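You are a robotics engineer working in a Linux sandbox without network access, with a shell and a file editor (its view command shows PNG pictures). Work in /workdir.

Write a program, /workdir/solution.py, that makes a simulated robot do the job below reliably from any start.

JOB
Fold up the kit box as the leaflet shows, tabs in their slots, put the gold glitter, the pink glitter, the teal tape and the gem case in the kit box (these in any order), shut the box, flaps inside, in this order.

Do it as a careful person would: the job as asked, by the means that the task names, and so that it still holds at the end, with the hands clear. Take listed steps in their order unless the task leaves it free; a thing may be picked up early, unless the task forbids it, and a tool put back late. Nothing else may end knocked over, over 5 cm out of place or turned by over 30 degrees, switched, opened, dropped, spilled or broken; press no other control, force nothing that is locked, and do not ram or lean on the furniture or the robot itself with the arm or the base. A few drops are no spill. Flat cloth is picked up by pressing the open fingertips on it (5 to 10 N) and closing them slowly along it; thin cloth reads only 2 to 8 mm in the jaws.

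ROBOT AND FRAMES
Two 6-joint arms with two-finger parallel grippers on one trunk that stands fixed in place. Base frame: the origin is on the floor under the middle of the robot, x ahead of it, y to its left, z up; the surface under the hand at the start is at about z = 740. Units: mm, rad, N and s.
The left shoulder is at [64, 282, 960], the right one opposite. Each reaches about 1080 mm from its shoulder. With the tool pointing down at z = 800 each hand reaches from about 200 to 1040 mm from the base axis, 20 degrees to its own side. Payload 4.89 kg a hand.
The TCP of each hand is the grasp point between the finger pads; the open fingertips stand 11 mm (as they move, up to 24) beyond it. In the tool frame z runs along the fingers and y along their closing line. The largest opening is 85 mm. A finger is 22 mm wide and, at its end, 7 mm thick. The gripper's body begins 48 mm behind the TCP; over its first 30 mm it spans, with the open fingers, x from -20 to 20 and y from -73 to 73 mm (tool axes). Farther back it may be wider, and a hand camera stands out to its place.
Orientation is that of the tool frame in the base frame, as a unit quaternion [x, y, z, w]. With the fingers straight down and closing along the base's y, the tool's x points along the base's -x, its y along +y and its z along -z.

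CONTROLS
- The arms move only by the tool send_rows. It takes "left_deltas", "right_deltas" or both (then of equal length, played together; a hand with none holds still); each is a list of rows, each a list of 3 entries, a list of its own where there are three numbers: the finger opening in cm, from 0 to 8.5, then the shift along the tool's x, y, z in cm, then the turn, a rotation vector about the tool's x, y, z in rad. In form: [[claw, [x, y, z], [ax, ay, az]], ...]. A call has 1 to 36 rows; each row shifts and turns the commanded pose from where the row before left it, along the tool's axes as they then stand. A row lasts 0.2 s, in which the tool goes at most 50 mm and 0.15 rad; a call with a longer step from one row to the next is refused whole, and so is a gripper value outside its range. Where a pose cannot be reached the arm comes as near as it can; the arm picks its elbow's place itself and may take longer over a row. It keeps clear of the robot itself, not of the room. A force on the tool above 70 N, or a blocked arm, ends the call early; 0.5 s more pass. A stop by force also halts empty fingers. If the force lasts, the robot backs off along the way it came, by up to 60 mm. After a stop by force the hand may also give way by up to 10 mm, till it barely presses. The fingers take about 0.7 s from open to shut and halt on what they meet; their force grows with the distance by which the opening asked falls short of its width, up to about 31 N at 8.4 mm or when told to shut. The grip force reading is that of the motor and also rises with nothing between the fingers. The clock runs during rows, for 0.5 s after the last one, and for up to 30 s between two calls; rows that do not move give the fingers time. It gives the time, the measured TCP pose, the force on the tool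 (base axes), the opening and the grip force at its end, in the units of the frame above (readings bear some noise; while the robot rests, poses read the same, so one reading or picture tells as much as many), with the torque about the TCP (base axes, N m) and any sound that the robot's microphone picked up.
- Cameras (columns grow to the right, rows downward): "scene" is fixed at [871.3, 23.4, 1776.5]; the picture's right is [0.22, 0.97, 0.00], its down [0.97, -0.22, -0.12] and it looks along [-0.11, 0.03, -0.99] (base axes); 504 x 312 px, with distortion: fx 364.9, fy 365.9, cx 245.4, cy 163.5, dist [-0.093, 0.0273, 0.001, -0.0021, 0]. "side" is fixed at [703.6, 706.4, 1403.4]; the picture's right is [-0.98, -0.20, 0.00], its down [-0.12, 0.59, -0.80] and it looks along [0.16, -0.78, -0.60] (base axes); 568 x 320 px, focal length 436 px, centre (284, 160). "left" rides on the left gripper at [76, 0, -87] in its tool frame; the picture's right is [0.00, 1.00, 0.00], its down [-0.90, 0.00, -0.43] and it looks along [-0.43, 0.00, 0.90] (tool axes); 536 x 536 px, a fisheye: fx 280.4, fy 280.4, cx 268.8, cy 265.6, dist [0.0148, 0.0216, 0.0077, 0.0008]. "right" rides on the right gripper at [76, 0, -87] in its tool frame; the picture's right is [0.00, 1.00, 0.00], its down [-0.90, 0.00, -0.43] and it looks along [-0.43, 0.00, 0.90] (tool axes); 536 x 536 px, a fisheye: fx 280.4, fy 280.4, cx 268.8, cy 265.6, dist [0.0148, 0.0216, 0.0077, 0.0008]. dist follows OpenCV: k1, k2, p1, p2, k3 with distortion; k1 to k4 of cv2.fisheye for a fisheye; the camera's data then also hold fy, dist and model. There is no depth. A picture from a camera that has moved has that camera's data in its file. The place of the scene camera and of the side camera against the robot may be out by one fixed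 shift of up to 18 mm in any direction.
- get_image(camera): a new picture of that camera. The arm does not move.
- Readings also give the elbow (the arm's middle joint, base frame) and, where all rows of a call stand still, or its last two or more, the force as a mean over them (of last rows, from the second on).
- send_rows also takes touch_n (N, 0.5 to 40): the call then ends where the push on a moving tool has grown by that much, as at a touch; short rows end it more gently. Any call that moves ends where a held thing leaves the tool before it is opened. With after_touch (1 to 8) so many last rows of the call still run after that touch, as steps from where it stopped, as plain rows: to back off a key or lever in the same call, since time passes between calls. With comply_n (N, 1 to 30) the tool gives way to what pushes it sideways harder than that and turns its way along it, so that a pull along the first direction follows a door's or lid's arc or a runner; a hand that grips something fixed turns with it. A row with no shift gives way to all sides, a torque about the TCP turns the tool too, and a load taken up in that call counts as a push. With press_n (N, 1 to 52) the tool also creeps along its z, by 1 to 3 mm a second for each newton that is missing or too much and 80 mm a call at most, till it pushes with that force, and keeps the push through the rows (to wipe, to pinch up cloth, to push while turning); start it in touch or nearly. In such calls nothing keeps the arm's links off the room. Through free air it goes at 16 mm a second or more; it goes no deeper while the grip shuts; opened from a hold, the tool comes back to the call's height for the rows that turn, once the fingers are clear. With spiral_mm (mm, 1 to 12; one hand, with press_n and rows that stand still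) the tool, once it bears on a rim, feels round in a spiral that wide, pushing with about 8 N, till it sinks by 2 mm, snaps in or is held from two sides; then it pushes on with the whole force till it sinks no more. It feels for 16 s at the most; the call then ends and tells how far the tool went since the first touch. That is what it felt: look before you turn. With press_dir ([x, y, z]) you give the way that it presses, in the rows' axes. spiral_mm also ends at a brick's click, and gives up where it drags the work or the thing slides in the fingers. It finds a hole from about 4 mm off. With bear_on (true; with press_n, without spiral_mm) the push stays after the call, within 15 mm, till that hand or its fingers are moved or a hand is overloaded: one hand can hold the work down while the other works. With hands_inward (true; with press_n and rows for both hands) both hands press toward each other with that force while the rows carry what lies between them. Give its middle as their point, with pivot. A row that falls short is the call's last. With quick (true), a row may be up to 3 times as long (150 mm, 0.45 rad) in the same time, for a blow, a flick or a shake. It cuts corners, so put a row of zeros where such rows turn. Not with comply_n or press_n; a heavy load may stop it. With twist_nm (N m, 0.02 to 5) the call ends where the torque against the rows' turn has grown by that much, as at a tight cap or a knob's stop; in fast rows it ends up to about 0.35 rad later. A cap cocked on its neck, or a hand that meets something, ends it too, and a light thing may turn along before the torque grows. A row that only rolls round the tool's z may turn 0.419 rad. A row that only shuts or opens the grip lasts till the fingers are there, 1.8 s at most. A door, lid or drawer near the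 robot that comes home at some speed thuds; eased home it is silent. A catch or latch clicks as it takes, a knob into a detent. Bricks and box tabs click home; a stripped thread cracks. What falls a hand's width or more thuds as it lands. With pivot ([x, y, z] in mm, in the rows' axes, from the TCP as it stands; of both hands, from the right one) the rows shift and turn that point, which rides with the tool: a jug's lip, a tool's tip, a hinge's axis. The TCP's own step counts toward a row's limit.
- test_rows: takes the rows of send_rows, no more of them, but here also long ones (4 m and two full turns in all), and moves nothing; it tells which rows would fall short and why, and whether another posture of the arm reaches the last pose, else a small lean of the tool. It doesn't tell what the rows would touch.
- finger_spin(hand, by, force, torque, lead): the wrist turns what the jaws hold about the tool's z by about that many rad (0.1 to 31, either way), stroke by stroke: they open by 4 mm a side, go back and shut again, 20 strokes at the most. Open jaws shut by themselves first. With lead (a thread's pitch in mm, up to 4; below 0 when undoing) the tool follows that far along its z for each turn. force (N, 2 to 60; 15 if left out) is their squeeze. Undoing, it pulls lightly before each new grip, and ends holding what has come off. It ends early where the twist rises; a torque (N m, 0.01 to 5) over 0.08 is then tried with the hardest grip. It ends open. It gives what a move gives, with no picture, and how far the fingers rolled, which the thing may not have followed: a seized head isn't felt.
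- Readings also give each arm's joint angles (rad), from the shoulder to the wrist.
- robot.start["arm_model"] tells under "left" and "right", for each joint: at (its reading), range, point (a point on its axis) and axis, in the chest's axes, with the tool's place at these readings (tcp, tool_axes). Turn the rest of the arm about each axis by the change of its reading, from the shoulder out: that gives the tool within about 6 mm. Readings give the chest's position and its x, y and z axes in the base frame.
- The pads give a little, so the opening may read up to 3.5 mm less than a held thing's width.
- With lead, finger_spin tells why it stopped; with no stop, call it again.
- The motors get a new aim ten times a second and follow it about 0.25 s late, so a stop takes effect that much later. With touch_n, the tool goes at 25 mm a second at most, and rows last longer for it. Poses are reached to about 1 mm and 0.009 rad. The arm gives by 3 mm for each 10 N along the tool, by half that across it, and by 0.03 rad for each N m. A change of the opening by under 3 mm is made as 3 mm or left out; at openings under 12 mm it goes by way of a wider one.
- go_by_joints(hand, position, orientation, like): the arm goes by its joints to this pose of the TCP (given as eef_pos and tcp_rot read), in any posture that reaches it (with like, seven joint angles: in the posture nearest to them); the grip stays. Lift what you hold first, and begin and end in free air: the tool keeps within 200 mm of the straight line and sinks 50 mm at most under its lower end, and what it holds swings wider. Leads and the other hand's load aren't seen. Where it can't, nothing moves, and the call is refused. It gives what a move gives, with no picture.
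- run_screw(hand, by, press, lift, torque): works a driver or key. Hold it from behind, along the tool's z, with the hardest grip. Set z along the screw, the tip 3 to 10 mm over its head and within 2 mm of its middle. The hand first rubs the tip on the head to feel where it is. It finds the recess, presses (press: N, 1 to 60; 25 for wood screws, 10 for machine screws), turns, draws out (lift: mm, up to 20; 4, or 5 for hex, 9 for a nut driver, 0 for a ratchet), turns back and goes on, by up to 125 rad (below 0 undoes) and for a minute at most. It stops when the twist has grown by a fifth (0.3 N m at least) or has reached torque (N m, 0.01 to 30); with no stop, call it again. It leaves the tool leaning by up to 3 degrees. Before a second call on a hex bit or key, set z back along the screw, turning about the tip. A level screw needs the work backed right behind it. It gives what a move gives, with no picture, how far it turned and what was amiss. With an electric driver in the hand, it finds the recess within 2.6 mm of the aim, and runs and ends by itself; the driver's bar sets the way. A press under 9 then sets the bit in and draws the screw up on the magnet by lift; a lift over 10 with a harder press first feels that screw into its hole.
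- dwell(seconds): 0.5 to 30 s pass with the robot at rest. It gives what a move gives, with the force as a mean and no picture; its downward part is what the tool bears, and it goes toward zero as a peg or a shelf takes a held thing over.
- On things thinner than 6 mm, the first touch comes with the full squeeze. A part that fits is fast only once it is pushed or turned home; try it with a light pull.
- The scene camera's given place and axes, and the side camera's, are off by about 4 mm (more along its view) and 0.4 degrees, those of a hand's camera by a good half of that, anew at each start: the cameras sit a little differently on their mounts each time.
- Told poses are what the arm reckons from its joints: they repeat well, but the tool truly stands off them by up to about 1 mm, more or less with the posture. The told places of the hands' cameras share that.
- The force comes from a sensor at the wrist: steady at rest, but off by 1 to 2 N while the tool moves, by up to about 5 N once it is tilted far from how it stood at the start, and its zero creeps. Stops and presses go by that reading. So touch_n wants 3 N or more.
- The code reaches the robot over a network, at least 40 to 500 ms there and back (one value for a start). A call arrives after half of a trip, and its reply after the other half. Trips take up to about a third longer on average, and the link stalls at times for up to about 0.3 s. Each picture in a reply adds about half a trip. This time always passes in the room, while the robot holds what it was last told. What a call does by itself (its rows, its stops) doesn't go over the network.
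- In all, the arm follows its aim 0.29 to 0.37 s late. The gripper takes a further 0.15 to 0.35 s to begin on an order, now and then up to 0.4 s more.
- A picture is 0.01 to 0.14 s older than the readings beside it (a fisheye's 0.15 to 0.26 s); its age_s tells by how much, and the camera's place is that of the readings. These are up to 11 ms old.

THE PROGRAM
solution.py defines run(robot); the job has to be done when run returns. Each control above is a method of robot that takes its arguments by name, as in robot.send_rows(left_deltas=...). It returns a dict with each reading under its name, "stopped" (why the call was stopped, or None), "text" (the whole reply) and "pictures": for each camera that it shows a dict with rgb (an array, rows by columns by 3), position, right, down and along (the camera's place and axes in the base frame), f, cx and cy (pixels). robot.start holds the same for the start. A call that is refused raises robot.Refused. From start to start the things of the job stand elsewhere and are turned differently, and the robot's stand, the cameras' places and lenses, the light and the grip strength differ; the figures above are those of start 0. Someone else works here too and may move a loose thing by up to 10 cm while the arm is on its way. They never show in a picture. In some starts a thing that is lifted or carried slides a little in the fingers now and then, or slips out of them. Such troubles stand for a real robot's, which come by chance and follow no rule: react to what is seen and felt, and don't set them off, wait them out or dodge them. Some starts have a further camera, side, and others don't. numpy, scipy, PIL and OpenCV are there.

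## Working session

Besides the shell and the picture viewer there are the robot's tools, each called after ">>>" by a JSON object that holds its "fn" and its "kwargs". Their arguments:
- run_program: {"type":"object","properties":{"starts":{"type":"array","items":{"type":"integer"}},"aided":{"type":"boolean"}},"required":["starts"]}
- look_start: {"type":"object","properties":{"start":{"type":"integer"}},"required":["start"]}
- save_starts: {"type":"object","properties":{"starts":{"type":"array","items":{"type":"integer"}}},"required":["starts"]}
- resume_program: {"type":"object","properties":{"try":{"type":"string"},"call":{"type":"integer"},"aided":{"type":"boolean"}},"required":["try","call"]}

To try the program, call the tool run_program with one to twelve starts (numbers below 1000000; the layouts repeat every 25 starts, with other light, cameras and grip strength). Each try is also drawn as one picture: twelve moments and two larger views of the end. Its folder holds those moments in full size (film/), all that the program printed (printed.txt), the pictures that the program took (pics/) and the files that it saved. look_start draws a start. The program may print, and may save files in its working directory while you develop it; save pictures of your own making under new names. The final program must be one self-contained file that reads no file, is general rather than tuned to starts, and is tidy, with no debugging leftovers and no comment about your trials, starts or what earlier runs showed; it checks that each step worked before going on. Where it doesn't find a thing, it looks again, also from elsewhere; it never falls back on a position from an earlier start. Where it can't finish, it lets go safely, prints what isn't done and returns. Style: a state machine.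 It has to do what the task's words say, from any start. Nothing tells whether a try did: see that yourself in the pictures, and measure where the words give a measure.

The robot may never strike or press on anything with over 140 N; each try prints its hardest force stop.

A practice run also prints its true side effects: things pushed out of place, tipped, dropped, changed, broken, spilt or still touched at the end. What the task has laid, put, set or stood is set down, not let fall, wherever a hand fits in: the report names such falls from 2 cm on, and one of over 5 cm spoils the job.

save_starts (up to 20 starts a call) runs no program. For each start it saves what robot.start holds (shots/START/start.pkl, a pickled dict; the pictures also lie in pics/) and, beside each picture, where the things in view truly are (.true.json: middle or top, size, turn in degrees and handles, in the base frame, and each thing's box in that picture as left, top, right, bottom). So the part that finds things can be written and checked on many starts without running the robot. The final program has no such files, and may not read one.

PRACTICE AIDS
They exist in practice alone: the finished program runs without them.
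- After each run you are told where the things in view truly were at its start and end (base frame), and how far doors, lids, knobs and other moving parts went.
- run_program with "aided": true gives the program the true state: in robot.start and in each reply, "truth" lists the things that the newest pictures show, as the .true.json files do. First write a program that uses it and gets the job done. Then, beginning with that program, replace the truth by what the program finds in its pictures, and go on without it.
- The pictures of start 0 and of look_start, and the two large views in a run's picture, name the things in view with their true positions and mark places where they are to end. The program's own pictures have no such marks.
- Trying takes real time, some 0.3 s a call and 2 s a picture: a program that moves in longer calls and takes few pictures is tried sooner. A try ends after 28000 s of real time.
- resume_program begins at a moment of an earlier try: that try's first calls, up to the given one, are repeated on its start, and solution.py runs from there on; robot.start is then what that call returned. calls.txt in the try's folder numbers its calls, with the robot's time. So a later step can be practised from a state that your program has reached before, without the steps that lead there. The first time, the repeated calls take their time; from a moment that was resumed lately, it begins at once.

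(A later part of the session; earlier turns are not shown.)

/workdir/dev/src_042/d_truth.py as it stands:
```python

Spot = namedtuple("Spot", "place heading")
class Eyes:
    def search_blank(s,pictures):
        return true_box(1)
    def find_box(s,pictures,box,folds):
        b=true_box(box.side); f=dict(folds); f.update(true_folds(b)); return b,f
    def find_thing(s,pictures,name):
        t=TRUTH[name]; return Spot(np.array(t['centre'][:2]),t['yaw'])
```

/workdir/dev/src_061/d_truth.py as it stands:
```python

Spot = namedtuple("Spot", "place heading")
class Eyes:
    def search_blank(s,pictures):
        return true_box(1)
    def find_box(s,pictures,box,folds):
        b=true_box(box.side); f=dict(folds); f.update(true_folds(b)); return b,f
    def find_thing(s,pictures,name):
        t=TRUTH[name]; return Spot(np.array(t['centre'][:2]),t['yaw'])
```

>>> {"fn": "run_program", "kwargs": {"starts": [65,59,61,64,66,67,68,69,70,71], "aided": true}}

```text
start 65: the program ran to its end; ended at 924 s after 371 calls; force stops 0; side effects: none; picture: runs/061_start65/film.png
truly, at the start (base frame, mm): kit box middle [759.0, -45.0, 741.0], turned -147.0 degrees; gold glitter middle [991.0, 196.0, 758.0], turned -88.0 degrees; kit box inside top [760.0, -46.0, 743.0], turned -147.0 degrees; pink glitter middle [995.0, 47.0, 758.0], turned -88.0 degrees; teal tape middle [993.0, 121.0, 757.0], turned -88.0 degrees; gem case middle [997.0, -33.0, 757.0], turned -88.0 degrees; kit box right lid wing middle [774.0, -251.0, 741.0], turned to 0.0 degrees (shut 90.0, open 0.0); kit box right back ear middle [716.0, -182.0, 741.0], turned to 0.0 degrees (shut 90.0, open 0.0); kit box right side middle [665.0, -106.0, 741.0], turned to -0.0 degrees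 (shut 90.0, open 0.0); kit box lid middle [857.0, -193.0, 741.0], turned to -0.0 degrees (shut 90.0, open 0.0); kit box back wall middle [809.0, -121.0, 741.0], turned to -0.0 degrees (shut 90.0, open 0.0); kit box lid flap middle [902.0, -262.0, 741.0], turned to 0.0 degrees (shut 90.0, open 0.0); kit box right front ear middle [615.0, -29.0, 741.0], turned to -0.0 degrees (shut 90.0, open 0.0); kit box inner wall middle [677.0, 79.0, 741.0], turned to -0.0 degrees (shut 90.0, open 0.0); kit box wall top middle [692.0, 56.0, 741.0], turned to -0.0 degrees (shut 90.0, open 0.0); kit box left lid wing middle [942.0, -140.0, 741.0], turned to 0.0 degrees (shut 90.0, open 0.0)
truly, at the end (base frame, mm): kit box middle [746.0, 109.0, 741.0], turned -180.0 degrees; gold glitter middle [750.0, 129.0, 753.0], turned -3.0 degrees; kit box inside top [746.0, 107.0, 743.0], turned -180.0 degrees; pink glitter middle [748.0, 76.0, 753.0], turned -3.0 degrees; teal tape middle [799.0, 101.0, 752.0], turned -116.0 degrees; gem case middle [698.0, 99.0, 752.0], turned 90.0 degrees; kit box wall top middle [746.0, 173.0, 791.0], turned to 92.6 degrees (shut 90.0, open 0.0); kit box lid middle [746.0, 102.0, 791.0], turned to 93.1 degrees (shut 90.0, open 0.0); kit box lid flap middle [746.0, 164.0, 770.0], turned to 86.6 degrees (shut 90.0, open 0.0); kit box front wall middle [746.0, 176.0, 767.0], turned to 89.4 degrees (shut 90.0, open 0.0); kit box inner wall middle [746.0, 169.0, 767.0], turned to 86.6 degrees (shut 90.0, open 0.0); kit box right front ear middle [689.0, 172.0, 767.0], turned to 89.6 degrees (shut 90.0, open 0.0); kit box back wall middle [746.0, 41.0, 767.0], turned to 87.5 degrees (shut 90.0, open 0.0); kit box left front ear middle [803.0, 173.0, 767.0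], turned to 89.6 degrees (shut 90.0, open 0.0); kit box right back ear middle [688.0, 46.0, 767.0], turned to 89.4 degrees (shut 90.0, open 0.0); kit box left back ear middle [805.0, 46.0, 767.0], turned to 89.4 degrees (shut 90.0, open 0.0)
truly, parts that move: kit box right lid wing turns from 90 (shut) to 0 (open) degrees: 0 at the start, 0 to 156.9 on the way, 90.2 at the end; kit box right back ear turns from 90 (shut) to 0 (open) degrees: 0 at the start, -24 to 153.8 on the way, 89.4 at the end; kit box right side turns from 90 (shut) to 0 (open) degrees: -0 at the start, -0 to 144.8 on the way, 89.8 at the end; kit box lid turns from 90 (shut) to 0 (open) degrees: -0 at the start, -0.4 to 93.1 on the way, 93.1 at the end; kit box back wall turns from 90 (shut) to 0 (open) degrees: -0 at the start, -1.2 to 90.5 on the way, 87.5 at the end; kit box lid flap turns from 90 (shut) to 0 (open) degrees: 0 at the start, 0 to 113.5 on the way, 86.6 at the end; kit box right front ear turns from 90 (shut) to 0 (open) degrees: -0 at the start, -24.1 to 148.5 on the way, 89.6 at the end; kit box inner wall turns from 90 (shut) to 0 (open) degrees: -0 at the start, -0 to 124 on the way, 86.6 at the end
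pack: stopped in row 1 (left hand): the held thing left the tool; the commanded pose is now the measured one
The box is folded, packed and shut.

start 59: the program ran to its end; ended at 851 s after 381 calls; force stops 0; side effects: none; picture: runs/061_start59/film.png
truly, at the start (base frame, mm): kit box middle [733.0, -111.0, 741.0], turned -158.0 degrees; gold glitter middle [996.0, 92.0, 758.0], turned -93.0 degrees; kit box inside top [734.0, -112.0, 743.0], turned -158.0 degrees; pink glitter middle [988.0, -57.0, 758.0], turned -93.0 degrees; teal tape middle [992.0, 17.0, 757.0], turned -93.0 degrees; gem case middle [983.0, -137.0, 757.0], turned -93.0 degrees; kit box right back ear middle [665.0, -237.0, 741.0], turned to 0.0 degrees (shut 90.0, open 0.0); kit box inner wall middle [677.0, 26.0, 741.0], turned to -0.0 degrees (shut 90.0, open 0.0); kit box right side middle [630.0, -153.0, 741.0], turned to 0.0 degrees (shut 90.0, open 0.0); kit box right lid wing middle [709.0, -317.0, 741.0], turned to 0.0 degrees (shut 90.0, open 0.0); kit box wall top middle [688.0, 0.0, 741.0], turned to -0.0 degrees (shut 90.0, open 0.0); kit box right front ear middle [595.0, -68.0, 741.0], turned to -0.0 degrees (shut 90.0, open 0.0); kit box front wall middle [698.0, -26.0, 741.0], turned to -0.0 degrees (shut 90.0, open 0.0); kit box back wall middle [768.0, -196.0, 741.0], turned to -0.0 degrees (shut 90.0, open 0.0); kit box lid middle [801.0, -276.0, 741.0], turned to -0.0 degrees (shut 90.0, open 0.0); kit box left front ear middle [801.0, 17.0, 741.0], turned to -0.0 degrees (shut 90.0, open 0.0)
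truly, at the end (base frame, mm): kit box middle [746.0, 109.0, 741.0], turned -180.0 degrees; gold glitter middle [748.0, 136.0, 753.0], turned -1.0 degrees; kit box inside top [746.0, 108.0, 743.0], turned -180.0 degrees; pink glitter middle [747.0, 82.0, 753.0], turned -3.0 degrees; teal tape middle [797.0, 107.0, 752.0], turned -92.0 degrees; gem case middle [699.0, 107.0, 752.0], turned 90.0 degrees; kit box wall top middle [745.0, 173.0, 791.0], turned to 92.6 degrees (shut 90.0, open 0.0); kit box lid middle [746.0, 102.0, 790.0], turned to 94.0 degrees (shut 90.0, open 0.0); kit box front wall middle [745.0, 176.0, 767.0], turned to 89.4 degrees (shut 90.0, open 0.0); kit box lid flap middle [745.0, 165.0, 768.0], turned to 85.7 degrees (shut 90.0, open 0.0); kit box inner wall middle [745.0, 169.0, 767.0], turned to 86.6 degrees (shut 90.0, open 0.0); kit box right front ear middle [688.0, 173.0, 767.0], turned to 89.6 degrees (shut 90.0, open 0.0); kit box back wall middle [746.0, 42.0, 767.0], turned to 87.6 degrees (shut 90.0, open 0.0); kit box left front ear middle [803.0, 173.0, 767.0], turned to 89.6 degrees (shut 90.0, open 0.0); kit box right back ear middle [687.0, 46.0, 767.0], turned to 89.4 degrees (shut 90.0, open 0.0); kit box left back ear middle [804.0, 46.0, 767.0], turned to 89.4 degrees (shut 90.0, open 0.0)
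truly, parts that move: kit box right back ear turns from 90 (shut) to 0 (open) degrees: 0 at the start, -25.2 to 153.9 on the way, 89.4 at the end; kit box inner wall turns from 90 (shut) to 0 (open) degrees: -0 at the start, -0 to 123 on the way, 86.6 at the end; kit box right side turns from 90 (shut) to 0 (open) degrees: 0 at the start, 0 to 145.2 on the way, 89.8 at the end; kit box right lid wing turns from 90 (shut) to 0 (open) degrees: 0 at the start, 0 to 157.3 on the way, 90.5 at the end; kit box wall top turns from 90 (shut) to 0 (open) degrees: -0 at the start, -0 to 95.1 on the way, 92.6 at the end; kit box right front ear turns from 90 (shut) to 0 (open) degrees: -0 at the start, -25.3 to 148.5 on the way, 89.6 at the end; kit box front wall turns from 90 (shut) to 0 (open) degrees: -0 at the start, -0.1 to 91 on the way, 89.4 at the end; kit box back wall turns from 90 (shut) to 0 (open) degrees: -0 at the start, -1.1 to 90.5 on the way, 87.6 at the end
The box is folded, packed and shut.

start 61: the program ran to its end; ended at 896 s after 369 calls; force stops 0; side effects: none; picture: runs/061_start61/film.png
truly, at the start (base frame, mm): kit box middle [781.0, -86.0, 741.0], turned 7.0 degrees; gold glitter middle [976.0, 136.0, 758.0], turned -91.0 degrees; kit box inside top [781.0, -84.0, 743.0], turned 7.0 degrees; pink glitter middle [974.0, -14.0, 758.0], turned -91.0 degrees; teal tape middle [975.0, 61.0, 757.0], turned -91.0 degrees; gem case middle [972.0, -94.0, 757.0], turned -91.0 degrees; kit box inner wall middle [799.0, -233.0, 741.0], turned to -0.0 degrees (shut 90.0, open 0.0); kit box left front ear middle [681.0, -191.0, 741.0], turned to -0.0 degrees (shut 90.0, open 0.0); kit box wall top middle [795.0, -205.0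, 741.0], turned to -0.0 degrees (shut 90.0, open 0.0); kit box front wall middle [792.0, -177.0, 741.0], turned to -0.0 degrees (shut 90.0, open 0.0); kit box left side middle [670.0, -99.0, 741.0], turned to -0.0 degrees (shut 90.0, open 0.0); kit box right front ear middle [903.0, -165.0, 741.0], turned to -0.0 degrees (shut 90.0, open 0.0); kit box left lid wing middle [660.0, 82.0, 741.0], turned to 0.0 degrees (shut 90.0, open 0.0); kit box lid flap middle [751.0, 172.0, 741.0], turned to 0.0 degrees (shut 90.0, open 0.0); kit box right side middle [892.0, -73.0, 741.0], turned to -0.0 degrees (shut 90.0, open 0.0); kit box left back ear middle [660.0, -9.0, 741.0], turned to 0.0 degrees (shut 90.0, open 0.0)
truly, at the end (base frame, mm): kit box middle [746.0, -109.0, 741.0], turned 0.0 degrees; gold glitter middle [748.0, -134.0, 753.0], turned -179.0 degrees; kit box inside top [746.0, -108.0, 743.0], turned 0.0 degrees; pink glitter middle [748.0, -80.0, 753.0], turned -179.0 degrees; teal tape middle [795.0, -106.0, 752.0], turned 90.0 degrees; gem case middle [700.0, -105.0, 752.0], turned -91.0 degrees; kit box wall top middle [746.0, -173.0, 791.0], turned to 92.6 degrees (shut 90.0, open 0.0); kit box lid middle [746.0, -102.0, 790.0], turned to 93.6 degrees (shut 90.0, open 0.0); kit box lid flap middle [746.0, -165.0, 768.0], turned to 86.1 degrees (shut 90.0, open 0.0); kit box front wall middle [746.0, -176.0, 767.0], turned to 89.4 degrees (shut 90.0, open 0.0); kit box inner wall middle [746.0, -169.0, 767.0], turned to 86.6 degrees (shut 90.0, open 0.0); kit box left front ear middle [688.0, -173.0, 767.0], turned to 89.6 degrees (shut 90.0, open 0.0); kit box back wall middle [746.0, -42.0, 767.0], turned to 87.6 degrees (shut 90.0, open 0.0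); kit box right front ear middle [803.0, -173.0, 767.0], turned to 89.6 degrees (shut 90.0, open 0.0); kit box left back ear middle [687.0, -46.0, 767.0], turned to 89.4 degrees (shut 90.0, open 0.0); kit box right back ear middle [804.0, -46.0, 767.0], turned to 89.4 degrees (shut 90.0, open 0.0)
truly, parts that move: kit box inner wall turns from 90 (shut) to 0 (open) degrees: -0 at the start, -0 to 123.7 on the way, 86.6 at the end; kit box left front ear turns from 90 (shut) to 0 (open) degrees: -0 at the start, -26.5 to 147.7 on the way, 89.6 at the end; kit box wall top turns from 90 (shut) to 0 (open) degrees: -0 at the start, -0 to 95.2 on the way, 92.6 at the end; kit box front wall turns from 90 (shut) to 0 (open) degrees: -0 at the start, -0.1 to 90.8 on the way, 89.4 at the end; kit box left side turns from 90 (shut) to 0 (open) degrees: -0 at the start, -0 to 145.6 on the way, 89.8 at the end; kit box right front ear turns from 90 (shut) to 0 (open) degrees: -0 at the start, -24.3 to 143.9 on the way, 89.6 at the end; kit box left lid wing turns from 90 (shut) to 0 (open) degrees: 0 at the start, 0 to 157.9 on the way, 90.3 at the end; kit box lid flap turns from 90 (shut) to 0 (open) degrees: 0 at the start, 0 to 113.3 on the way, 86.1 at the end
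The box is folded, packed and shut.

start 64: the program ran to its end; ended at 857 s after 367 calls; force stops 0; side effects: none; picture: runs/061_start64/film.png
truly, at the start (base frame, mm): kit box middle [754.0, 87.0, 741.0], turned 1.0 degrees; gold glitter middle [970.0, 95.0, 758.0], turned -91.0 degrees; kit box inside top [754.0, 89.0, 743.0], turned 1.0 degrees; pink glitter middle [967.0, -55.0, 758.0], turned -91.0 degrees; teal tape middle [969.0, 20.0, 757.0], turned -91.0 degrees; gem case middle [966.0, -135.0, 757.0], turned -91.0 degrees; kit box left lid wing middle [651.0, 266.0, 741.0], turned to 0.0 degrees (shut 90.0, open 0.0); kit box left back ear middle [641.0, 176.0, 741.0], turned to 0.0 degrees (shut 90.0, open 0.0); kit box lid middle [751.0, 265.0, 741.0], turned to -0.0 degrees (shut 90.0, open 0.0); kit box lid flap middle [750.0, 347.0, 741.0], turned to 0.0 degrees (shut 90.0, open 0.0); kit box left front ear middle [644.0, -8.0, 741.0], turned to -0.0 degrees (shut 90.0, open 0.0); kit box back wall middle [753.0, 179.0, 741.0], turned to -0.0 degrees (shut 90.0, open 0.0); kit box left side middle [643.0, 85.0, 741.0], turned to -0.0 degrees (shut 90.0, open 0.0); kit box inner wall middle [757.0, -61.0, 741.0], turned to -0.0 degrees (shut 90.0, open 0.0); kit box wall top middle [756.0, -33.0, 741.0], turned to -0.0 degrees (shut 90.0, open 0.0); kit box right lid wing middle [852.0, 270.0, 741.0], turned to 0.0 degrees (shut 90.0, open 0.0)
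truly, at the end (base frame, mm): kit box middle [747.0, -109.0, 741.0], turned 0.0 degrees; gold glitter middle [749.0, -134.0, 753.0], turned 180.0 degrees; kit box inside top [747.0, -107.0, 743.0], turned 0.0 degrees; pink glitter middle [750.0, -80.0, 753.0], turned -180.0 degrees; teal tape middle [797.0, -105.0, 752.0], turned 90.0 degrees; gem case middle [701.0, -105.0, 752.0], turned -90.0 degrees; kit box wall top middle [747.0, -172.0, 791.0], turned to 92.4 degrees (shut 90.0, open 0.0); kit box lid middle [747.0, -101.0, 790.0], turned to 93.6 degrees (shut 90.0, open 0.0); kit box lid flap middle [747.0, -164.0, 768.0], turned to 86.1 degrees (shut 90.0, open 0.0); kit box front wall middle [747.0, -175.0, 767.0], turned to 89.4 degrees (shut 90.0, open 0.0); kit box inner wall middle [747.0, -168.0, 767.0], turned to 86.8 degrees (shut 90.0, open 0.0); kit box left front ear middle [689.0, -172.0, 767.0], turned to 89.6 degrees (shut 90.0, open 0.0); kit box back wall middle [747.0, -41.0, 767.0], turned to 87.6 degrees (shut 90.0, open 0.0); kit box right front ear middle [804.0, -172.0, 767.0], turned to 89.6 degrees (shut 90.0, open 0.0); kit box left back ear middle [688.0, -45.0, 767.0], turned to 89.5 degrees (shut 90.0, open 0.0); kit box right back ear middle [805.0, -45.0, 767.0], turned to 89.4 degrees (shut 90.0, open 0.0)
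truly, parts that move: kit box left lid wing turns from 90 (shut) to 0 (open) degrees: 0 at the start, 0 to 157.7 on the way, 89.8 at the end; kit box left back ear turns from 90 (shut) to 0 (open) degrees: 0 at the start, -27.2 to 152.2 on the way, 89.5 at the end; kit box lid turns from 90 (shut) to 0 (open) degrees: -0 at the start, -0.3 to 93.6 on the way, 93.6 at the end; kit box lid flap turns from 90 (shut) to 0 (open) degrees: 0 at the start, 0 to 113.3 on the way, 86.1 at the end; kit box left front ear turns from 90 (shut) to 0 (open) degrees: -0 at the start, -27.2 to 147.9 on the way, 89.6 at the end; kit box back wall turns from 90 (shut) to 0 (open) degrees: -0 at the start, -1.4 to 90.5 on the way, 87.6 at the end; kit box left side turns from 90 (shut) to 0 (open) degrees: -0 at the start, -0 to 145.9 on the way, 89.8 at the end; kit box inner wall turns from 90 (shut) to 0 (open) degrees: -0 at the start, -0 to 122.5 on the way, 86.8 at the end
The box is folded, packed and shut.

start 66: the program ran to its end; ended at 852 s after 371 calls; force stops 0; side effects: none; picture: runs/061_start66/film.png
truly, at the start (base frame, mm): kit box middle [754.0, -62.0, 741.0], turned 6.0 degrees; gold glitter middle [958.0, 119.0, 758.0], turned -87.0 degrees; kit box inside top [754.0, -60.0, 743.0], turned 6.0 degrees; pink glitter middle [965.0, -31.0, 758.0], turned -87.0 degrees; teal tape middle [961.0, 44.0, 757.0], turned -87.0 degrees; gem case middle [969.0, -110.0, 757.0], turned -87.0 degrees; kit box left front ear middle [652.0, -165.0, 741.0], turned to -0.0 degrees (shut 90.0, open 0.0); kit box left side middle [643.0, -73.0, 741.0], turned to -0.0 degrees (shut 90.0, open 0.0); kit box inner wall middle [769.0, -209.0,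 741.0], turned to -0.0 degrees (shut 90.0, open 0.0); kit box wall top middle [766.0, -182.0, 741.0], turned to -0.0 degrees (shut 90.0, open 0.0); kit box front wall middle [763.0, -153.0, 741.0], turned to -0.0 degrees (shut 90.0, open 0.0); kit box left back ear middle [634.0, 18.0, 741.0], turned to 0.0 degrees (shut 90.0, open 0.0); kit box left lid wing middle [636.0, 108.0, 741.0], turned to 0.0 degrees (shut 90.0, open 0.0); kit box back wall middle [745.0, 29.0, 741.0], turned to -0.0 degrees (shut 90.0, open 0.0); kit box lid flap middle [728.0, 197.0, 741.0], turned to 0.0 degrees (shut 90.0, open 0.0); kit box right front ear middle [874.0, -143.0, 741.0], turned to -0.0 degrees (shut 90.0, open 0.0)
truly, at the end (base frame, mm): kit box middle [747.0, -108.0, 741.0], turned 0.0 degrees; gold glitter middle [749.0, -131.0, 753.0], turned -179.0 degrees; kit box inside top [747.0, -106.0, 743.0], turned 0.0 degrees; pink glitter middle [748.0, -74.0, 753.0], turned -179.0 degrees; teal tape middle [797.0, -102.0, 752.0], turned 92.0 degrees; gem case middle [699.0, -103.0, 752.0], turned -89.0 degrees; kit box wall top middle [747.0, -171.0, 791.0], turned to 92.5 degrees (shut 90.0, open 0.0); kit box lid middle [747.0, -101.0, 791.0], turned to 93.2 degrees (shut 90.0, open 0.0); kit box lid flap middle [747.0, -163.0, 769.0], turned to 86.5 degrees (shut 90.0, open 0.0); kit box front wall middle [747.0, -175.0, 767.0], turned to 89.4 degrees (shut 90.0, open 0.0); kit box inner wall middle [747.0, -168.0, 767.0], turned to 86.7 degrees (shut 90.0, open 0.0); kit box left front ear middle [690.0, -171.0, 767.0], turned to 89.6 degrees (shut 90.0, open 0.0); kit box back wall middle [747.0, -40.0, 767.0], turned to 87.5 degrees (shut 90.0, open 0.0);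 kit box right front ear middle [805.0, -171.0, 767.0], turned to 89.6 degrees (shut 90.0, open 0.0); kit box left back ear middle [689.0, -44.0, 767.0], turned to 89.5 degrees (shut 90.0, open 0.0); kit box right back ear middle [806.0, -44.0, 767.0], turned to 89.4 degrees (shut 90.0, open 0.0)
truly, parts that move: kit box left front ear turns from 90 (shut) to 0 (open) degrees: -0 at the start, -23.7 to 146.6 on the way, 89.6 at the end; kit box left side turns from 90 (shut) to 0 (open) degrees: -0 at the start, -0 to 144.6 on the way, 89.7 at the end; kit box inner wall turns from 90 (shut) to 0 (open) degrees: -0 at the start, -0 to 123.7 on the way, 86.7 at the end; kit box wall top turns from 90 (shut) to 0 (open) degrees: -0 at the start, -0 to 95.1 on the way, 92.5 at the end; kit box front wall turns from 90 (shut) to 0 (open) degrees: -0 at the start, -0.1 to 90.7 on the way, 89.4 at the end; kit box left back ear turns from 90 (shut) to 0 (open) degrees: 0 at the start, -23.7 to 151.7 on the way, 89.5 at the end; kit box left lid wing turns from 90 (shut) to 0 (open) degrees: 0 at the start, 0 to 158.8 on the way, 90.3 at the end; kit box back wall turns from 90 (shut) to 0 (open) degrees: -0 at the start, -1.4 to 90.5 on the way, 87.5 at the end
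The box is folded, packed and shut.

start 67: the program ran to its end; ended at 906 s after 369 calls; force stops 0; side effects: none; picture: runs/061_start67/film.png
truly, at the start (base frame, mm): kit box middle [756.0, -118.0, 741.0], turned -8.0 degrees; gold glitter middle [990.0, 96.0, 758.0], turned -88.0 degrees; kit box inside top [757.0, -116.0, 743.0], turned -8.0 degrees; pink glitter middle [995.0, -54.0, 758.0], turned -88.0 degrees; teal tape middle [993.0, 21.0, 757.0], turned -88.0 degrees; gem case middle [998.0, -134.0, 757.0], turned -88.0 degrees; kit box inner wall middle [737.0, -265.0, 741.0], turned to -0.0 degrees (shut 90.0, open 0.0); kit box left front ear middle [634.0, -195.0, 741.0], turned to -0.0 degrees (shut 90.0, open 0.0); kit box wall top middle [740.0, -237.0, 741.0], turned to -0.0 degrees (shut 90.0, open 0.0); kit box front wall middle [744.0, -209.0, 741.0], turned to -0.0 degrees (shut 90.0, open 0.0); kit box left side middle [646.0, -103.0, 741.0], turned to -0.0 degrees (shut 90.0, open 0.0); kit box right front ear middle [855.0, -224.0, 741.0], turned to -0.0 degrees (shut 90.0, open 0.0); kit box lid flap middle [791.0, 140.0, 741.0], turned to 0.0 degrees (shut 90.0, open 0.0); kit box left lid wing middle [681.0, 75.0, 741.0], turned to 0.0 degrees (shut 90.0, open 0.0); kit box right side middle [867.0, -133.0, 741.0], turned to -0.0 degrees (shut 90.0, open 0.0); kit box left back ear middle [658.0, -12.0, 741.0], turned to 0.0 degrees (shut 90.0, open 0.0)
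truly, at the end (base frame, mm): kit box middle [747.0, -109.0, 741.0], turned 0.0 degrees; gold glitter middle [749.0, -129.0, 753.0], turned 179.0 degrees; kit box inside top [747.0, -107.0, 743.0], turned 0.0 degrees; pink glitter middle [749.0, -82.0, 753.0], turned 180.0 degrees; teal tape middle [799.0, -106.0, 752.0], turned 89.0 degrees; gem case middle [703.0, -105.0, 752.0], turned -90.0 degrees; kit box wall top middle [747.0, -172.0, 791.0], turned to 92.5 degrees (shut 90.0, open 0.0); kit box lid middle [747.0, -102.0, 790.0], turned to 93.5 degrees (shut 90.0, open 0.0); kit box lid flap middle [747.0, -164.0, 769.0], turned to 86.2 degrees (shut 90.0, open 0.0); kit box front wall middle [747.0, -176.0, 767.0], turned to 89.4 degrees (shut 90.0, open 0.0); kit box inner wall middle [747.0, -168.0, 767.0], turned to 86.7 degrees (shut 90.0, open 0.0); kit box left front ear middle [689.0, -172.0, 767.0], turned to 89.6 degrees (shut 90.0, open 0.0); kit box back wall middle [746.0, -41.0, 767.0], turned to 87.6 degrees (shut 90.0, open 0.0); kit box right front ear middle [804.0, -172.0, 767.0], turned to 89.6 degrees (shut 90.0, open 0.0); kit box left back ear middle [688.0, -45.0, 767.0], turned to 89.6 degrees (shut 90.0, open 0.0); kit box right back ear middle [805.0, -45.0, 767.0], turned to 89.4 degrees (shut 90.0, open 0.0)
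truly, parts that move: kit box inner wall turns from 90 (shut) to 0 (open) degrees: -0 at the start, -0 to 124.3 on the way, 86.7 at the end; kit box left front ear turns from 90 (shut) to 0 (open) degrees: -0 at the start, -26.8 to 146.3 on the way, 89.6 at the end; kit box wall top turns from 90 (shut) to 0 (open) degrees: -0 at the start, -0 to 95.1 on the way, 92.5 at the end; kit box front wall turns from 90 (shut) to 0 (open) degrees: -0 at the start, -0.2 to 90.7 on the way, 89.4 at the end; kit box left side turns from 90 (shut) to 0 (open) degrees: -0 at the start, -0 to 145.7 on the way, 89.8 at the end; kit box right front ear turns from 90 (shut) to 0 (open) degrees: -0 at the start, -26.5 to 144.8 on the way, 89.6 at the end; kit box lid flap turns from 90 (shut) to 0 (open) degrees: 0 at the start, 0 to 114.8 on the way, 86.2 at the end; kit box left lid wing turns from 90 (shut) to 0 (open) degrees: 0 at the start, 0 to 159.6 on the way, 90 at the end
The box is folded, packed and shut.

start 68: the program ran to its end; ended at 853 s after 365 calls; force stops 0; side effects: none; picture: runs/061_start68/film.png
truly, at the start (base frame, mm): kit box middle [775.0, -107.0, 741.0], turned 11.0 degrees; gold glitter middle [982.0, 116.0, 758.0], turned -89.0 degrees; kit box inside top [774.0, -105.0, 743.0], turned 11.0 degrees; pink glitter middle [985.0, -34.0, 758.0], turned -89.0 degrees; teal tape middle [983.0, 41.0, 757.0], turned -89.0 degrees; gem case middle [986.0, -114.0, 757.0], turned -89.0 degrees; kit box lid flap middle [725.0, 149.0, 741.0], turned to 0.0 degrees (shut 90.0, open 0.0); kit box left front ear middle [683.0, -219.0, 741.0], turned to -0.0 degrees (shut 90.0, open 0.0); kit box left lid wing middle [641.0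, 52.0, 741.0], turned to 0.0 degrees (shut 90.0, open 0.0); kit box lid middle [740.0, 68.0, 741.0], turned to -0.0 degrees (shut 90.0, open 0.0); kit box left side middle [665.0, -128.0, 741.0], turned to -0.0 degrees (shut 90.0, open 0.0); kit box inner wall middle [803.0, -252.0, 741.0], turned to -0.0 degrees (shut 90.0, open 0.0); kit box wall top middle [798.0, -225.0, 741.0], turned to -0.0 degrees (shut 90.0, open 0.0); kit box front wall middle [792.0, -197.0, 741.0], turned to -0.0 degrees (shut 90.0, open 0.0); kit box right lid wing middle [838.0, 90.0, 741.0], turned to 0.0 degrees (shut 90.0, open 0.0); kit box left back ear middle [648.0, -39.0, 741.0], turned to 0.0 degrees (shut 90.0, open 0.0)
truly, at the end (base frame, mm): kit box middle [745.0, -108.0, 741.0], turned 0.0 degrees; gold glitter middle [749.0, -131.0, 753.0], turned 178.0 degrees; kit box inside top [745.0, -106.0, 743.0], turned 0.0 degrees; pink glitter middle [746.0, -82.0, 753.0], turned 178.0 degrees; teal tape middle [797.0, -104.0, 752.0], turned 88.0 degrees; gem case middle [699.0, -105.0, 752.0], turned -90.0 degrees; kit box wall top middle [745.0, -171.0, 791.0], turned to 92.5 degrees (shut 90.0, open 0.0); kit box lid middle [745.0, -101.0, 790.0], turned to 93.6 degrees (shut 90.0, open 0.0); kit box lid flap middle [745.0, -163.0, 769.0], turned to 86.1 degrees (shut 90.0, open 0.0); kit box front wall middle [745.0, -175.0, 767.0], turned to 89.4 degrees (shut 90.0, open 0.0); kit box inner wall middle [745.0, -168.0, 767.0], turned to 86.7 degrees (shut 90.0, open 0.0); kit box left front ear middle [688.0, -171.0, 767.0], turned to 89.6 degrees (shut 90.0, open 0.0); kit box back wall middle [745.0, -40.0, 767.0], turned to 87.5 degrees (shut 90.0, open 0.0); kit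 box right front ear middle [803.0, -171.0, 767.0], turned to 89.6 degrees (shut 90.0, open 0.0); kit box left back ear middle [687.0, -45.0, 767.0], turned to 89.5 degrees (shut 90.0, open 0.0); kit box right back ear middle [804.0, -44.0, 767.0], turned to 89.4 degrees (shut 90.0, open 0.0)
truly, parts that move: kit box lid flap turns from 90 (shut) to 0 (open) degrees: 0 at the start, 0 to 115 on the way, 86.1 at the end; kit box left front ear turns from 90 (shut) to 0 (open) degrees: -0 at the start, -27.9 to 146.7 on the way, 89.6 at the end; kit box left lid wing turns from 90 (shut) to 0 (open) degrees: 0 at the start, 0 to 158.2 on the way, 90.4 at the end; kit box lid turns from 90 (shut) to 0 (open) degrees: -0 at the start, -0.3 to 93.6 on the way, 93.6 at the end; kit box left side turns from 90 (shut) to 0 (open) degrees: -0 at the start, -0 to 146.4 on the way, 89.8 at the end; kit box inner wall turns from 90 (shut) to 0 (open) degrees: -0 at the start, -0 to 123.8 on the way, 86.7 at the end; kit box wall top turns from 90 (shut) to 0 (open) degrees: -0 at the start, -0 to 95.1 on the way, 92.5 at the end; kit box front wall turns from 90 (shut) to 0 (open) degrees: -0 at the start, -0.1 to 90.6 on the way, 89.4 at the end
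The box is folded, packed and shut.

start 69: the program ran to its end; ended at 845 s after 371 calls; force stops 0; side effects: none; picture: runs/061_start69/film.png
truly, at the start (base frame, mm): kit box middle [767.0, -54.0, 741.0], turned 20.0 degrees; gold glitter middle [954.0, 117.0, 758.0], turned -88.0 degrees; kit box inside top [767.0, -52.0, 743.0], turned 20.0 degrees; pink glitter middle [959.0, -33.0, 758.0], turned -88.0 degrees; teal tape middle [956.0, 42.0, 757.0], turned -88.0 degrees; gem case middle [961.0, -113.0, 757.0], turned -88.0 degrees; kit box left front ear middle [693.0, -178.0, 741.0], turned to -0.0 degrees (shut 90.0, open 0.0); kit box left side middle [662.0, -91.0, 741.0], turned to -0.0 degrees (shut 90.0, open 0.0); kit box inner wall middle [817.0, -193.0, 741.0], turned to -0.0 degrees (shut 90.0, open 0.0); kit box wall top middle [808.0, -167.0, 741.0], turned to -0.0 degrees (shut 90.0, open 0.0); kit box lid flap middle [680.0, 191.0, 741.0], turned to 0.0 degrees (shut 90.0, open 0.0); kit box front wall middle [798.0, -140.0, 741.0], turned to -0.0 degrees (shut 90.0, open 0.0); kit box lid middle [708.0, 114.0, 741.0], turned to -0.0 degrees (shut 90.0, open 0.0); kit box right lid wing middle [802.0, 151.0, 741.0], turned to 0.0 degrees (shut 90.0, open 0.0); kit box left back ear middle [632.0, -5.0, 741.0], turned to 0.0 degrees (shut 90.0, open 0.0); kit box left lid wing middle [612.0, 83.0, 741.0], turned to 0.0 degrees (shut 90.0, open 0.0)
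truly, at the end (base frame, mm): kit box middle [746.0, -107.0, 741.0], turned 0.0 degrees; gold glitter middle [748.0, -132.0, 753.0], turned 179.0 degrees; kit box inside top [746.0, -105.0, 743.0], turned 0.0 degrees; pink glitter middle [747.0, -78.0, 753.0], turned 178.0 degrees; teal tape middle [796.0, -105.0, 752.0], turned 88.0 degrees; gem case middle [699.0, -104.0, 752.0], turned -91.0 degrees; kit box wall top middle [746.0, -170.0, 791.0], turned to 92.5 degrees (shut 90.0, open 0.0); kit box lid middle [746.0, -100.0, 791.0], turned to 93.1 degrees (shut 90.0, open 0.0); kit box lid flap middle [746.0, -162.0, 769.0], turned to 86.5 degrees (shut 90.0, open 0.0); kit box front wall middle [746.0, -174.0, 767.0], turned to 89.4 degrees (shut 90.0, open 0.0); kit box inner wall middle [746.0, -167.0, 767.0], turned to 86.7 degrees (shut 90.0, open 0.0); kit box left front ear middle [688.0, -170.0, 767.0], turned to 89.6 degrees (shut 90.0, open 0.0); kit box back wall middle [746.0, -39.0, 767.0], turned to 87.5 degrees (shut 90.0, open 0.0); kit box right front ear middle [803.0, -171.0, 767.0], turned to 89.6 degrees (shut 90.0, open 0.0); kit box left back ear middle [688.0, -43.0, 767.0], turned to 89.4 degrees (shut 90.0, open 0.0); kit box right back ear middle [805.0, -44.0, 767.0], turned to 89.4 degrees (shut 90.0, open 0.0)
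truly, parts that move: kit box left front ear turns from 90 (shut) to 0 (open) degrees: -0 at the start, -23.4 to 146.9 on the way, 89.6 at the end; kit box left side turns from 90 (shut) to 0 (open) degrees: -0 at the start, -0 to 144.5 on the way, 89.8 at the end; kit box inner wall turns from 90 (shut) to 0 (open) degrees: -0 at the start, -0 to 123.8 on the way, 86.7 at the end; kit box wall top turns from 90 (shut) to 0 (open) degrees: -0 at the start, -0 to 95.1 on the way, 92.5 at the end; kit box lid flap turns from 90 (shut) to 0 (open) degrees: 0 at the start, 0 to 114.3 on the way, 86.5 at the end; kit box front wall turns from 90 (shut) to 0 (open) degrees: -0 at the start, -0.2 to 90.8 on the way, 89.4 at the end; kit box lid turns from 90 (shut) to 0 (open) degrees: -0 at the start, -0.4 to 93.1 on the way, 93.1 at the end; kit box right lid wing turns from 90 (shut) to 0 (open) degrees: 0 at the start, 0 to 158.8 on the way, 94.5 at the end
The box is folded, packed and shut.

start 70: the program ran to its end; ended at 804 s after 369 calls; force stops 0; side effects: none; picture: runs/061_start70/film.png
truly, at the start (base frame, mm): kit box middle [771.0, 28.0, 741.0], turned 24.0 degrees; gold glitter middle [987.0, 184.0, 758.0], turned -94.0 degrees; kit box inside top [770.0, 30.0, 743.0], turned 24.0 degrees; pink glitter middle [977.0, 34.0, 758.0], turned -94.0 degrees; teal tape middle [982.0, 109.0, 757.0], turned -94.0 degrees; gem case middle [972.0, -46.0, 757.0], turned -94.0 degrees; kit box left front ear middle [707.0, -101.0, 741.0], turned to -0.0 degrees (shut 90.0, open 0.0); kit box left side middle [669.0, -17.0, 741.0], turned to -0.0 degrees (shut 90.0, open 0.0); kit box lid flap middle [666.0, 266.0, 741.0], turned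 to 0.0 degrees (shut 90.0, open 0.0); kit box wall top middle [820.0, -82.0, 741.0], turned to -0.0 degrees (shut 90.0, open 0.0); kit box front wall middle [808.0, -56.0, 741.0], turned to -0.0 degrees (shut 90.0, open 0.0); kit box left back ear middle [632.0, 67.0, 741.0], turned to 0.0 degrees (shut 90.0, open 0.0); kit box inner wall middle [831.0, -107.0, 741.0], turned to -0.0 degrees (shut 90.0, open 0.0); kit box lid middle [699.0, 191.0, 741.0], turned to -0.0 degrees (shut 90.0, open 0.0); kit box left lid wing middle [606.0, 153.0, 741.0], turned to 0.0 degrees (shut 90.0, open 0.0); kit box right lid wing middle [790.0, 235.0, 741.0], turned to 0.0 degrees (shut 90.0, open 0.0)
truly, at the end (base frame, mm): kit box middle [746.0, -108.0, 741.0], turned 0.0 degrees; gold glitter middle [747.0, -134.0, 753.0], turned -176.0 degrees; kit box inside top [746.0, -106.0, 743.0], turned 0.0 degrees; pink glitter middle [746.0, -81.0, 753.0], turned -174.0 degrees; teal tape middle [796.0, -104.0, 752.0], turned 97.0 degrees; gem case middle [698.0, -104.0, 752.0], turned -90.0 degrees; kit box wall top middle [745.0, -172.0, 791.0], turned to 92.5 degrees (shut 90.0, open 0.0); kit box lid middle [746.0, -101.0, 791.0], turned to 92.6 degrees (shut 90.0, open 0.0); kit box lid flap middle [745.0, -163.0, 771.0], turned to 87.0 degrees (shut 90.0, open 0.0); kit box front wall middle [745.0, -175.0, 767.0], turned to 89.4 degrees (shut 90.0, open 0.0); kit box inner wall middle [745.0, -168.0, 767.0], turned to 86.7 degrees (shut 90.0, open 0.0); kit box left front ear middle [688.0, -171.0, 767.0], turned to 89.6 degrees (shut 90.0, open 0.0); kit box back wall middle [746.0, -40.0, 767.0], turned to 87.5 degrees (shut 90.0, open 0.0); kit box right front ear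 middle [803.0, -172.0, 767.0], turned to 89.6 degrees (shut 90.0, open 0.0); kit box left back ear middle [687.0, -45.0, 767.0], turned to 89.4 degrees (shut 90.0, open 0.0); kit box right back ear middle [804.0, -45.0, 767.0], turned to 89.4 degrees (shut 90.0, open 0.0)
truly, parts that move: kit box left front ear turns from 90 (shut) to 0 (open) degrees: -0 at the start, -26 to 147.5 on the way, 89.6 at the end; kit box left side turns from 90 (shut) to 0 (open) degrees: -0 at the start, -0 to 145.5 on the way, 89.8 at the end; kit box lid flap turns from 90 (shut) to 0 (open) degrees: 0 at the start, 0 to 113.5 on the way, 87 at the end; kit box wall top turns from 90 (shut) to 0 (open) degrees: -0 at the start, -0 to 95.1 on the way, 92.5 at the end; kit box front wall turns from 90 (shut) to 0 (open) degrees: -0 at the start, -0.1 to 90.8 on the way, 89.4 at the end; kit box left back ear turns from 90 (shut) to 0 (open) degrees: 0 at the start, -26 to 151.2 on the way, 89.4 at the end; kit box inner wall turns from 90 (shut) to 0 (open) degrees: -0 at the start, -0 to 122.5 on the way, 86.7 at the end; kit box lid turns from 90 (shut) to 0 (open) degrees: -0 at the start, -0.5 to 92.6 on the way, 92.6 at the end
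The box is folded, packed and shut.

start 71: the program ran to its end; ended at 871 s after 371 calls; force stops 0; side effects: none; picture: runs/061_start71/film.png
truly, at the start (base frame, mm): kit box middle [781.0, -253.0, 741.0], turned 26.0 degrees; gold glitter middle [994.0, 128.0, 758.0], turned -81.0 degrees; kit box inside top [780.0, -251.0, 743.0], turned 26.0 degrees; pink glitter middle [1017.0, -21.0, 758.0], turned -81.0 degrees; teal tape middle [1005.0, 54.0, 757.0], turned -81.0 degrees; gem case middle [1029.0, -100.0, 757.0], turned -81.0 degrees; kit box left back ear middle [641.0, -219.0, 741.0], turned to 0.0 degrees (shut 90.0, open 0.0); kit box left lid wing middle [612.0, -133.0, 741.0], turned to 0.0 degrees (shut 90.0, open 0.0); kit box left side middle [680.0, -301.0, 741.0], turned to -0.0 degrees (shut 90.0, open 0.0); kit box lid flap middle [668.0, -18.0, 741.0], turned to 0.0 degrees (shut 90.0, open 0.0); kit box left front ear middle [721.0, -384.0, 741.0], turned to -0.0 degrees (shut 90.0, open 0.0); kit box back wall middle [741.0, -170.0, 741.0], turned to -0.0 degrees (shut 90.0, open 0.0); kit box lid middle [703.0, -92.0, 741.0], turned to -0.0 degrees (shut 90.0, open 0.0); kit box right lid wing middle [793.0, -46.0, 741.0], turned to 0.0 degrees (shut 90.0, open 0.0)
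truly, at the end (base frame, mm): kit box middle [747.0, -108.0, 741.0], turned 0.0 degrees; gold glitter middle [750.0, -132.0, 753.0], turned -179.0 degrees; kit box inside top [747.0, -106.0, 743.0], turned 0.0 degrees; pink glitter middle [749.0, -81.0, 753.0], turned -179.0 degrees; teal tape middle [795.0, -105.0, 752.0], turned 91.0 degrees; gem case middle [702.0, -105.0, 752.0], turned -90.0 degrees; kit box wall top middle [747.0, -172.0, 791.0], turned to 92.5 degrees (shut 90.0, open 0.0); kit box lid middle [747.0, -101.0, 791.0], turned to 92.9 degrees (shut 90.0, open 0.0); kit box lid flap middle [747.0, -163.0, 770.0], turned to 86.8 degrees (shut 90.0, open 0.0); kit box front wall middle [747.0, -175.0, 767.0], turned to 89.4 degrees (shut 90.0, open 0.0); kit box inner wall middle [747.0, -168.0, 767.0], turned to 86.7 degrees (shut 90.0, open 0.0); kit box left front ear middle [689.0, -172.0, 767.0], turned to 89.6 degrees (shut 90.0, open 0.0); kit box back wall middle [747.0, -40.0, 767.0], turned to 87.5 degrees (shut 90.0, open 0.0); kit box right front ear middle [804.0, -172.0, 767.0], turned to 89.6 degrees (shut 90.0, open 0.0); kit box left back ear middle [688.0, -45.0, 767.0], turned to 89.4 degrees (shut 90.0, open 0.0); kit box right back ear middle [805.0, -45.0, 767.0], turned to 89.4 degrees (shut 90.0, open 0.0)
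truly, parts that move: kit box left back ear turns from 90 (shut) to 0 (open) degrees: 0 at the start, -25.1 to 151.6 on the way, 89.4 at the end; kit box left lid wing turns from 90 (shut) to 0 (open) degrees: 0 at the start, 0 to 157.9 on the way, 90.1 at the end; kit box left side turns from 90 (shut) to 0 (open) degrees: -0 at the start, -0 to 145.2 on the way, 89.8 at the end; kit box lid flap turns from 90 (shut) to 0 (open) degrees: 0 at the start, 0 to 113.6 on the way, 86.8 at the end; kit box left front ear turns from 90 (shut) to 0 (open) degrees: -0 at the start, -25.2 to 150.9 on the way, 89.6 at the end; kit box back wall turns from 90 (shut) to 0 (open) degrees: -0 at the start, -1.3 to 90.5 on the way, 87.5 at the end; kit box lid turns from 90 (shut) to 0 (open) degrees: -0 at the start, -0.3 to 92.9 on the way, 92.9 at the end; kit box right lid wing turns from 90 (shut) to 0 (open) degrees: 0 at the start, 0 to 157.5 on the way, 93.7 at the end
The box is folded, packed and shut.
```

```bash
cd /workdir/src; ./mk.py final; wc /workdir/solution.py; grep -n DEBUG /workdir/solution.py | head; awk 'length>100' /workdir/solution.py | wc -l; ls /workdir/runs | tail -5; cat /workdir/src/mk.py
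```

```text
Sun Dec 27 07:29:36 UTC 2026
 1479  8153 69736 /workdir/solution.py
0
061_start67
061_start68
061_start69
061_start70
061_start71
#!/usr/bin/env python3
# mk.py truth|eyes|final [run state [nth]] [stop=state]
import sys,json,subprocess,glob
a=[x for x in sys.argv[1:] if '=' not in x]; stop=[x[5:] for x in sys.argv if x.startswith('stop=')]
R=lambda f:open('/workdir/src/'+f).read()
s=R('a_base.py')+R('b_arms.py')+R('c_model.py')+R('d_truth.py' if a[0]=='truth' else 'd_eyes.py')+R('e_job.py')
if a[0]=='final': s=''.join(l for l in s.splitlines(True) if not l.lstrip().startswith('DEBUG'))
if a[0]!='final':
    res=None
    if len(a)>1:
        d=glob.glob(f'/workdir/runs/{a[1]}*')[0]
        res=[x for x in map(json.loads,open(d+'/states.jsonl')) if x['state']==a[2]][int(a[3]) if len(a)>3 else 0]
        print('resume',d.split('/')[-1],'call',res['call']-2)
        res['call']-=2
    s+=f"\nRESUME={res!r}\nSTOP_AT={(stop or [None])[0]!r}\n"+R('z_debug.py')
    for x in sys.argv:
        if x.startswith('fault='): s+=R('../dev/faults/'+x[6:]+'.py')
open('/workdir/solution.py','w').write(s); compile(s,'s','exec'); subprocess.call('date')
```

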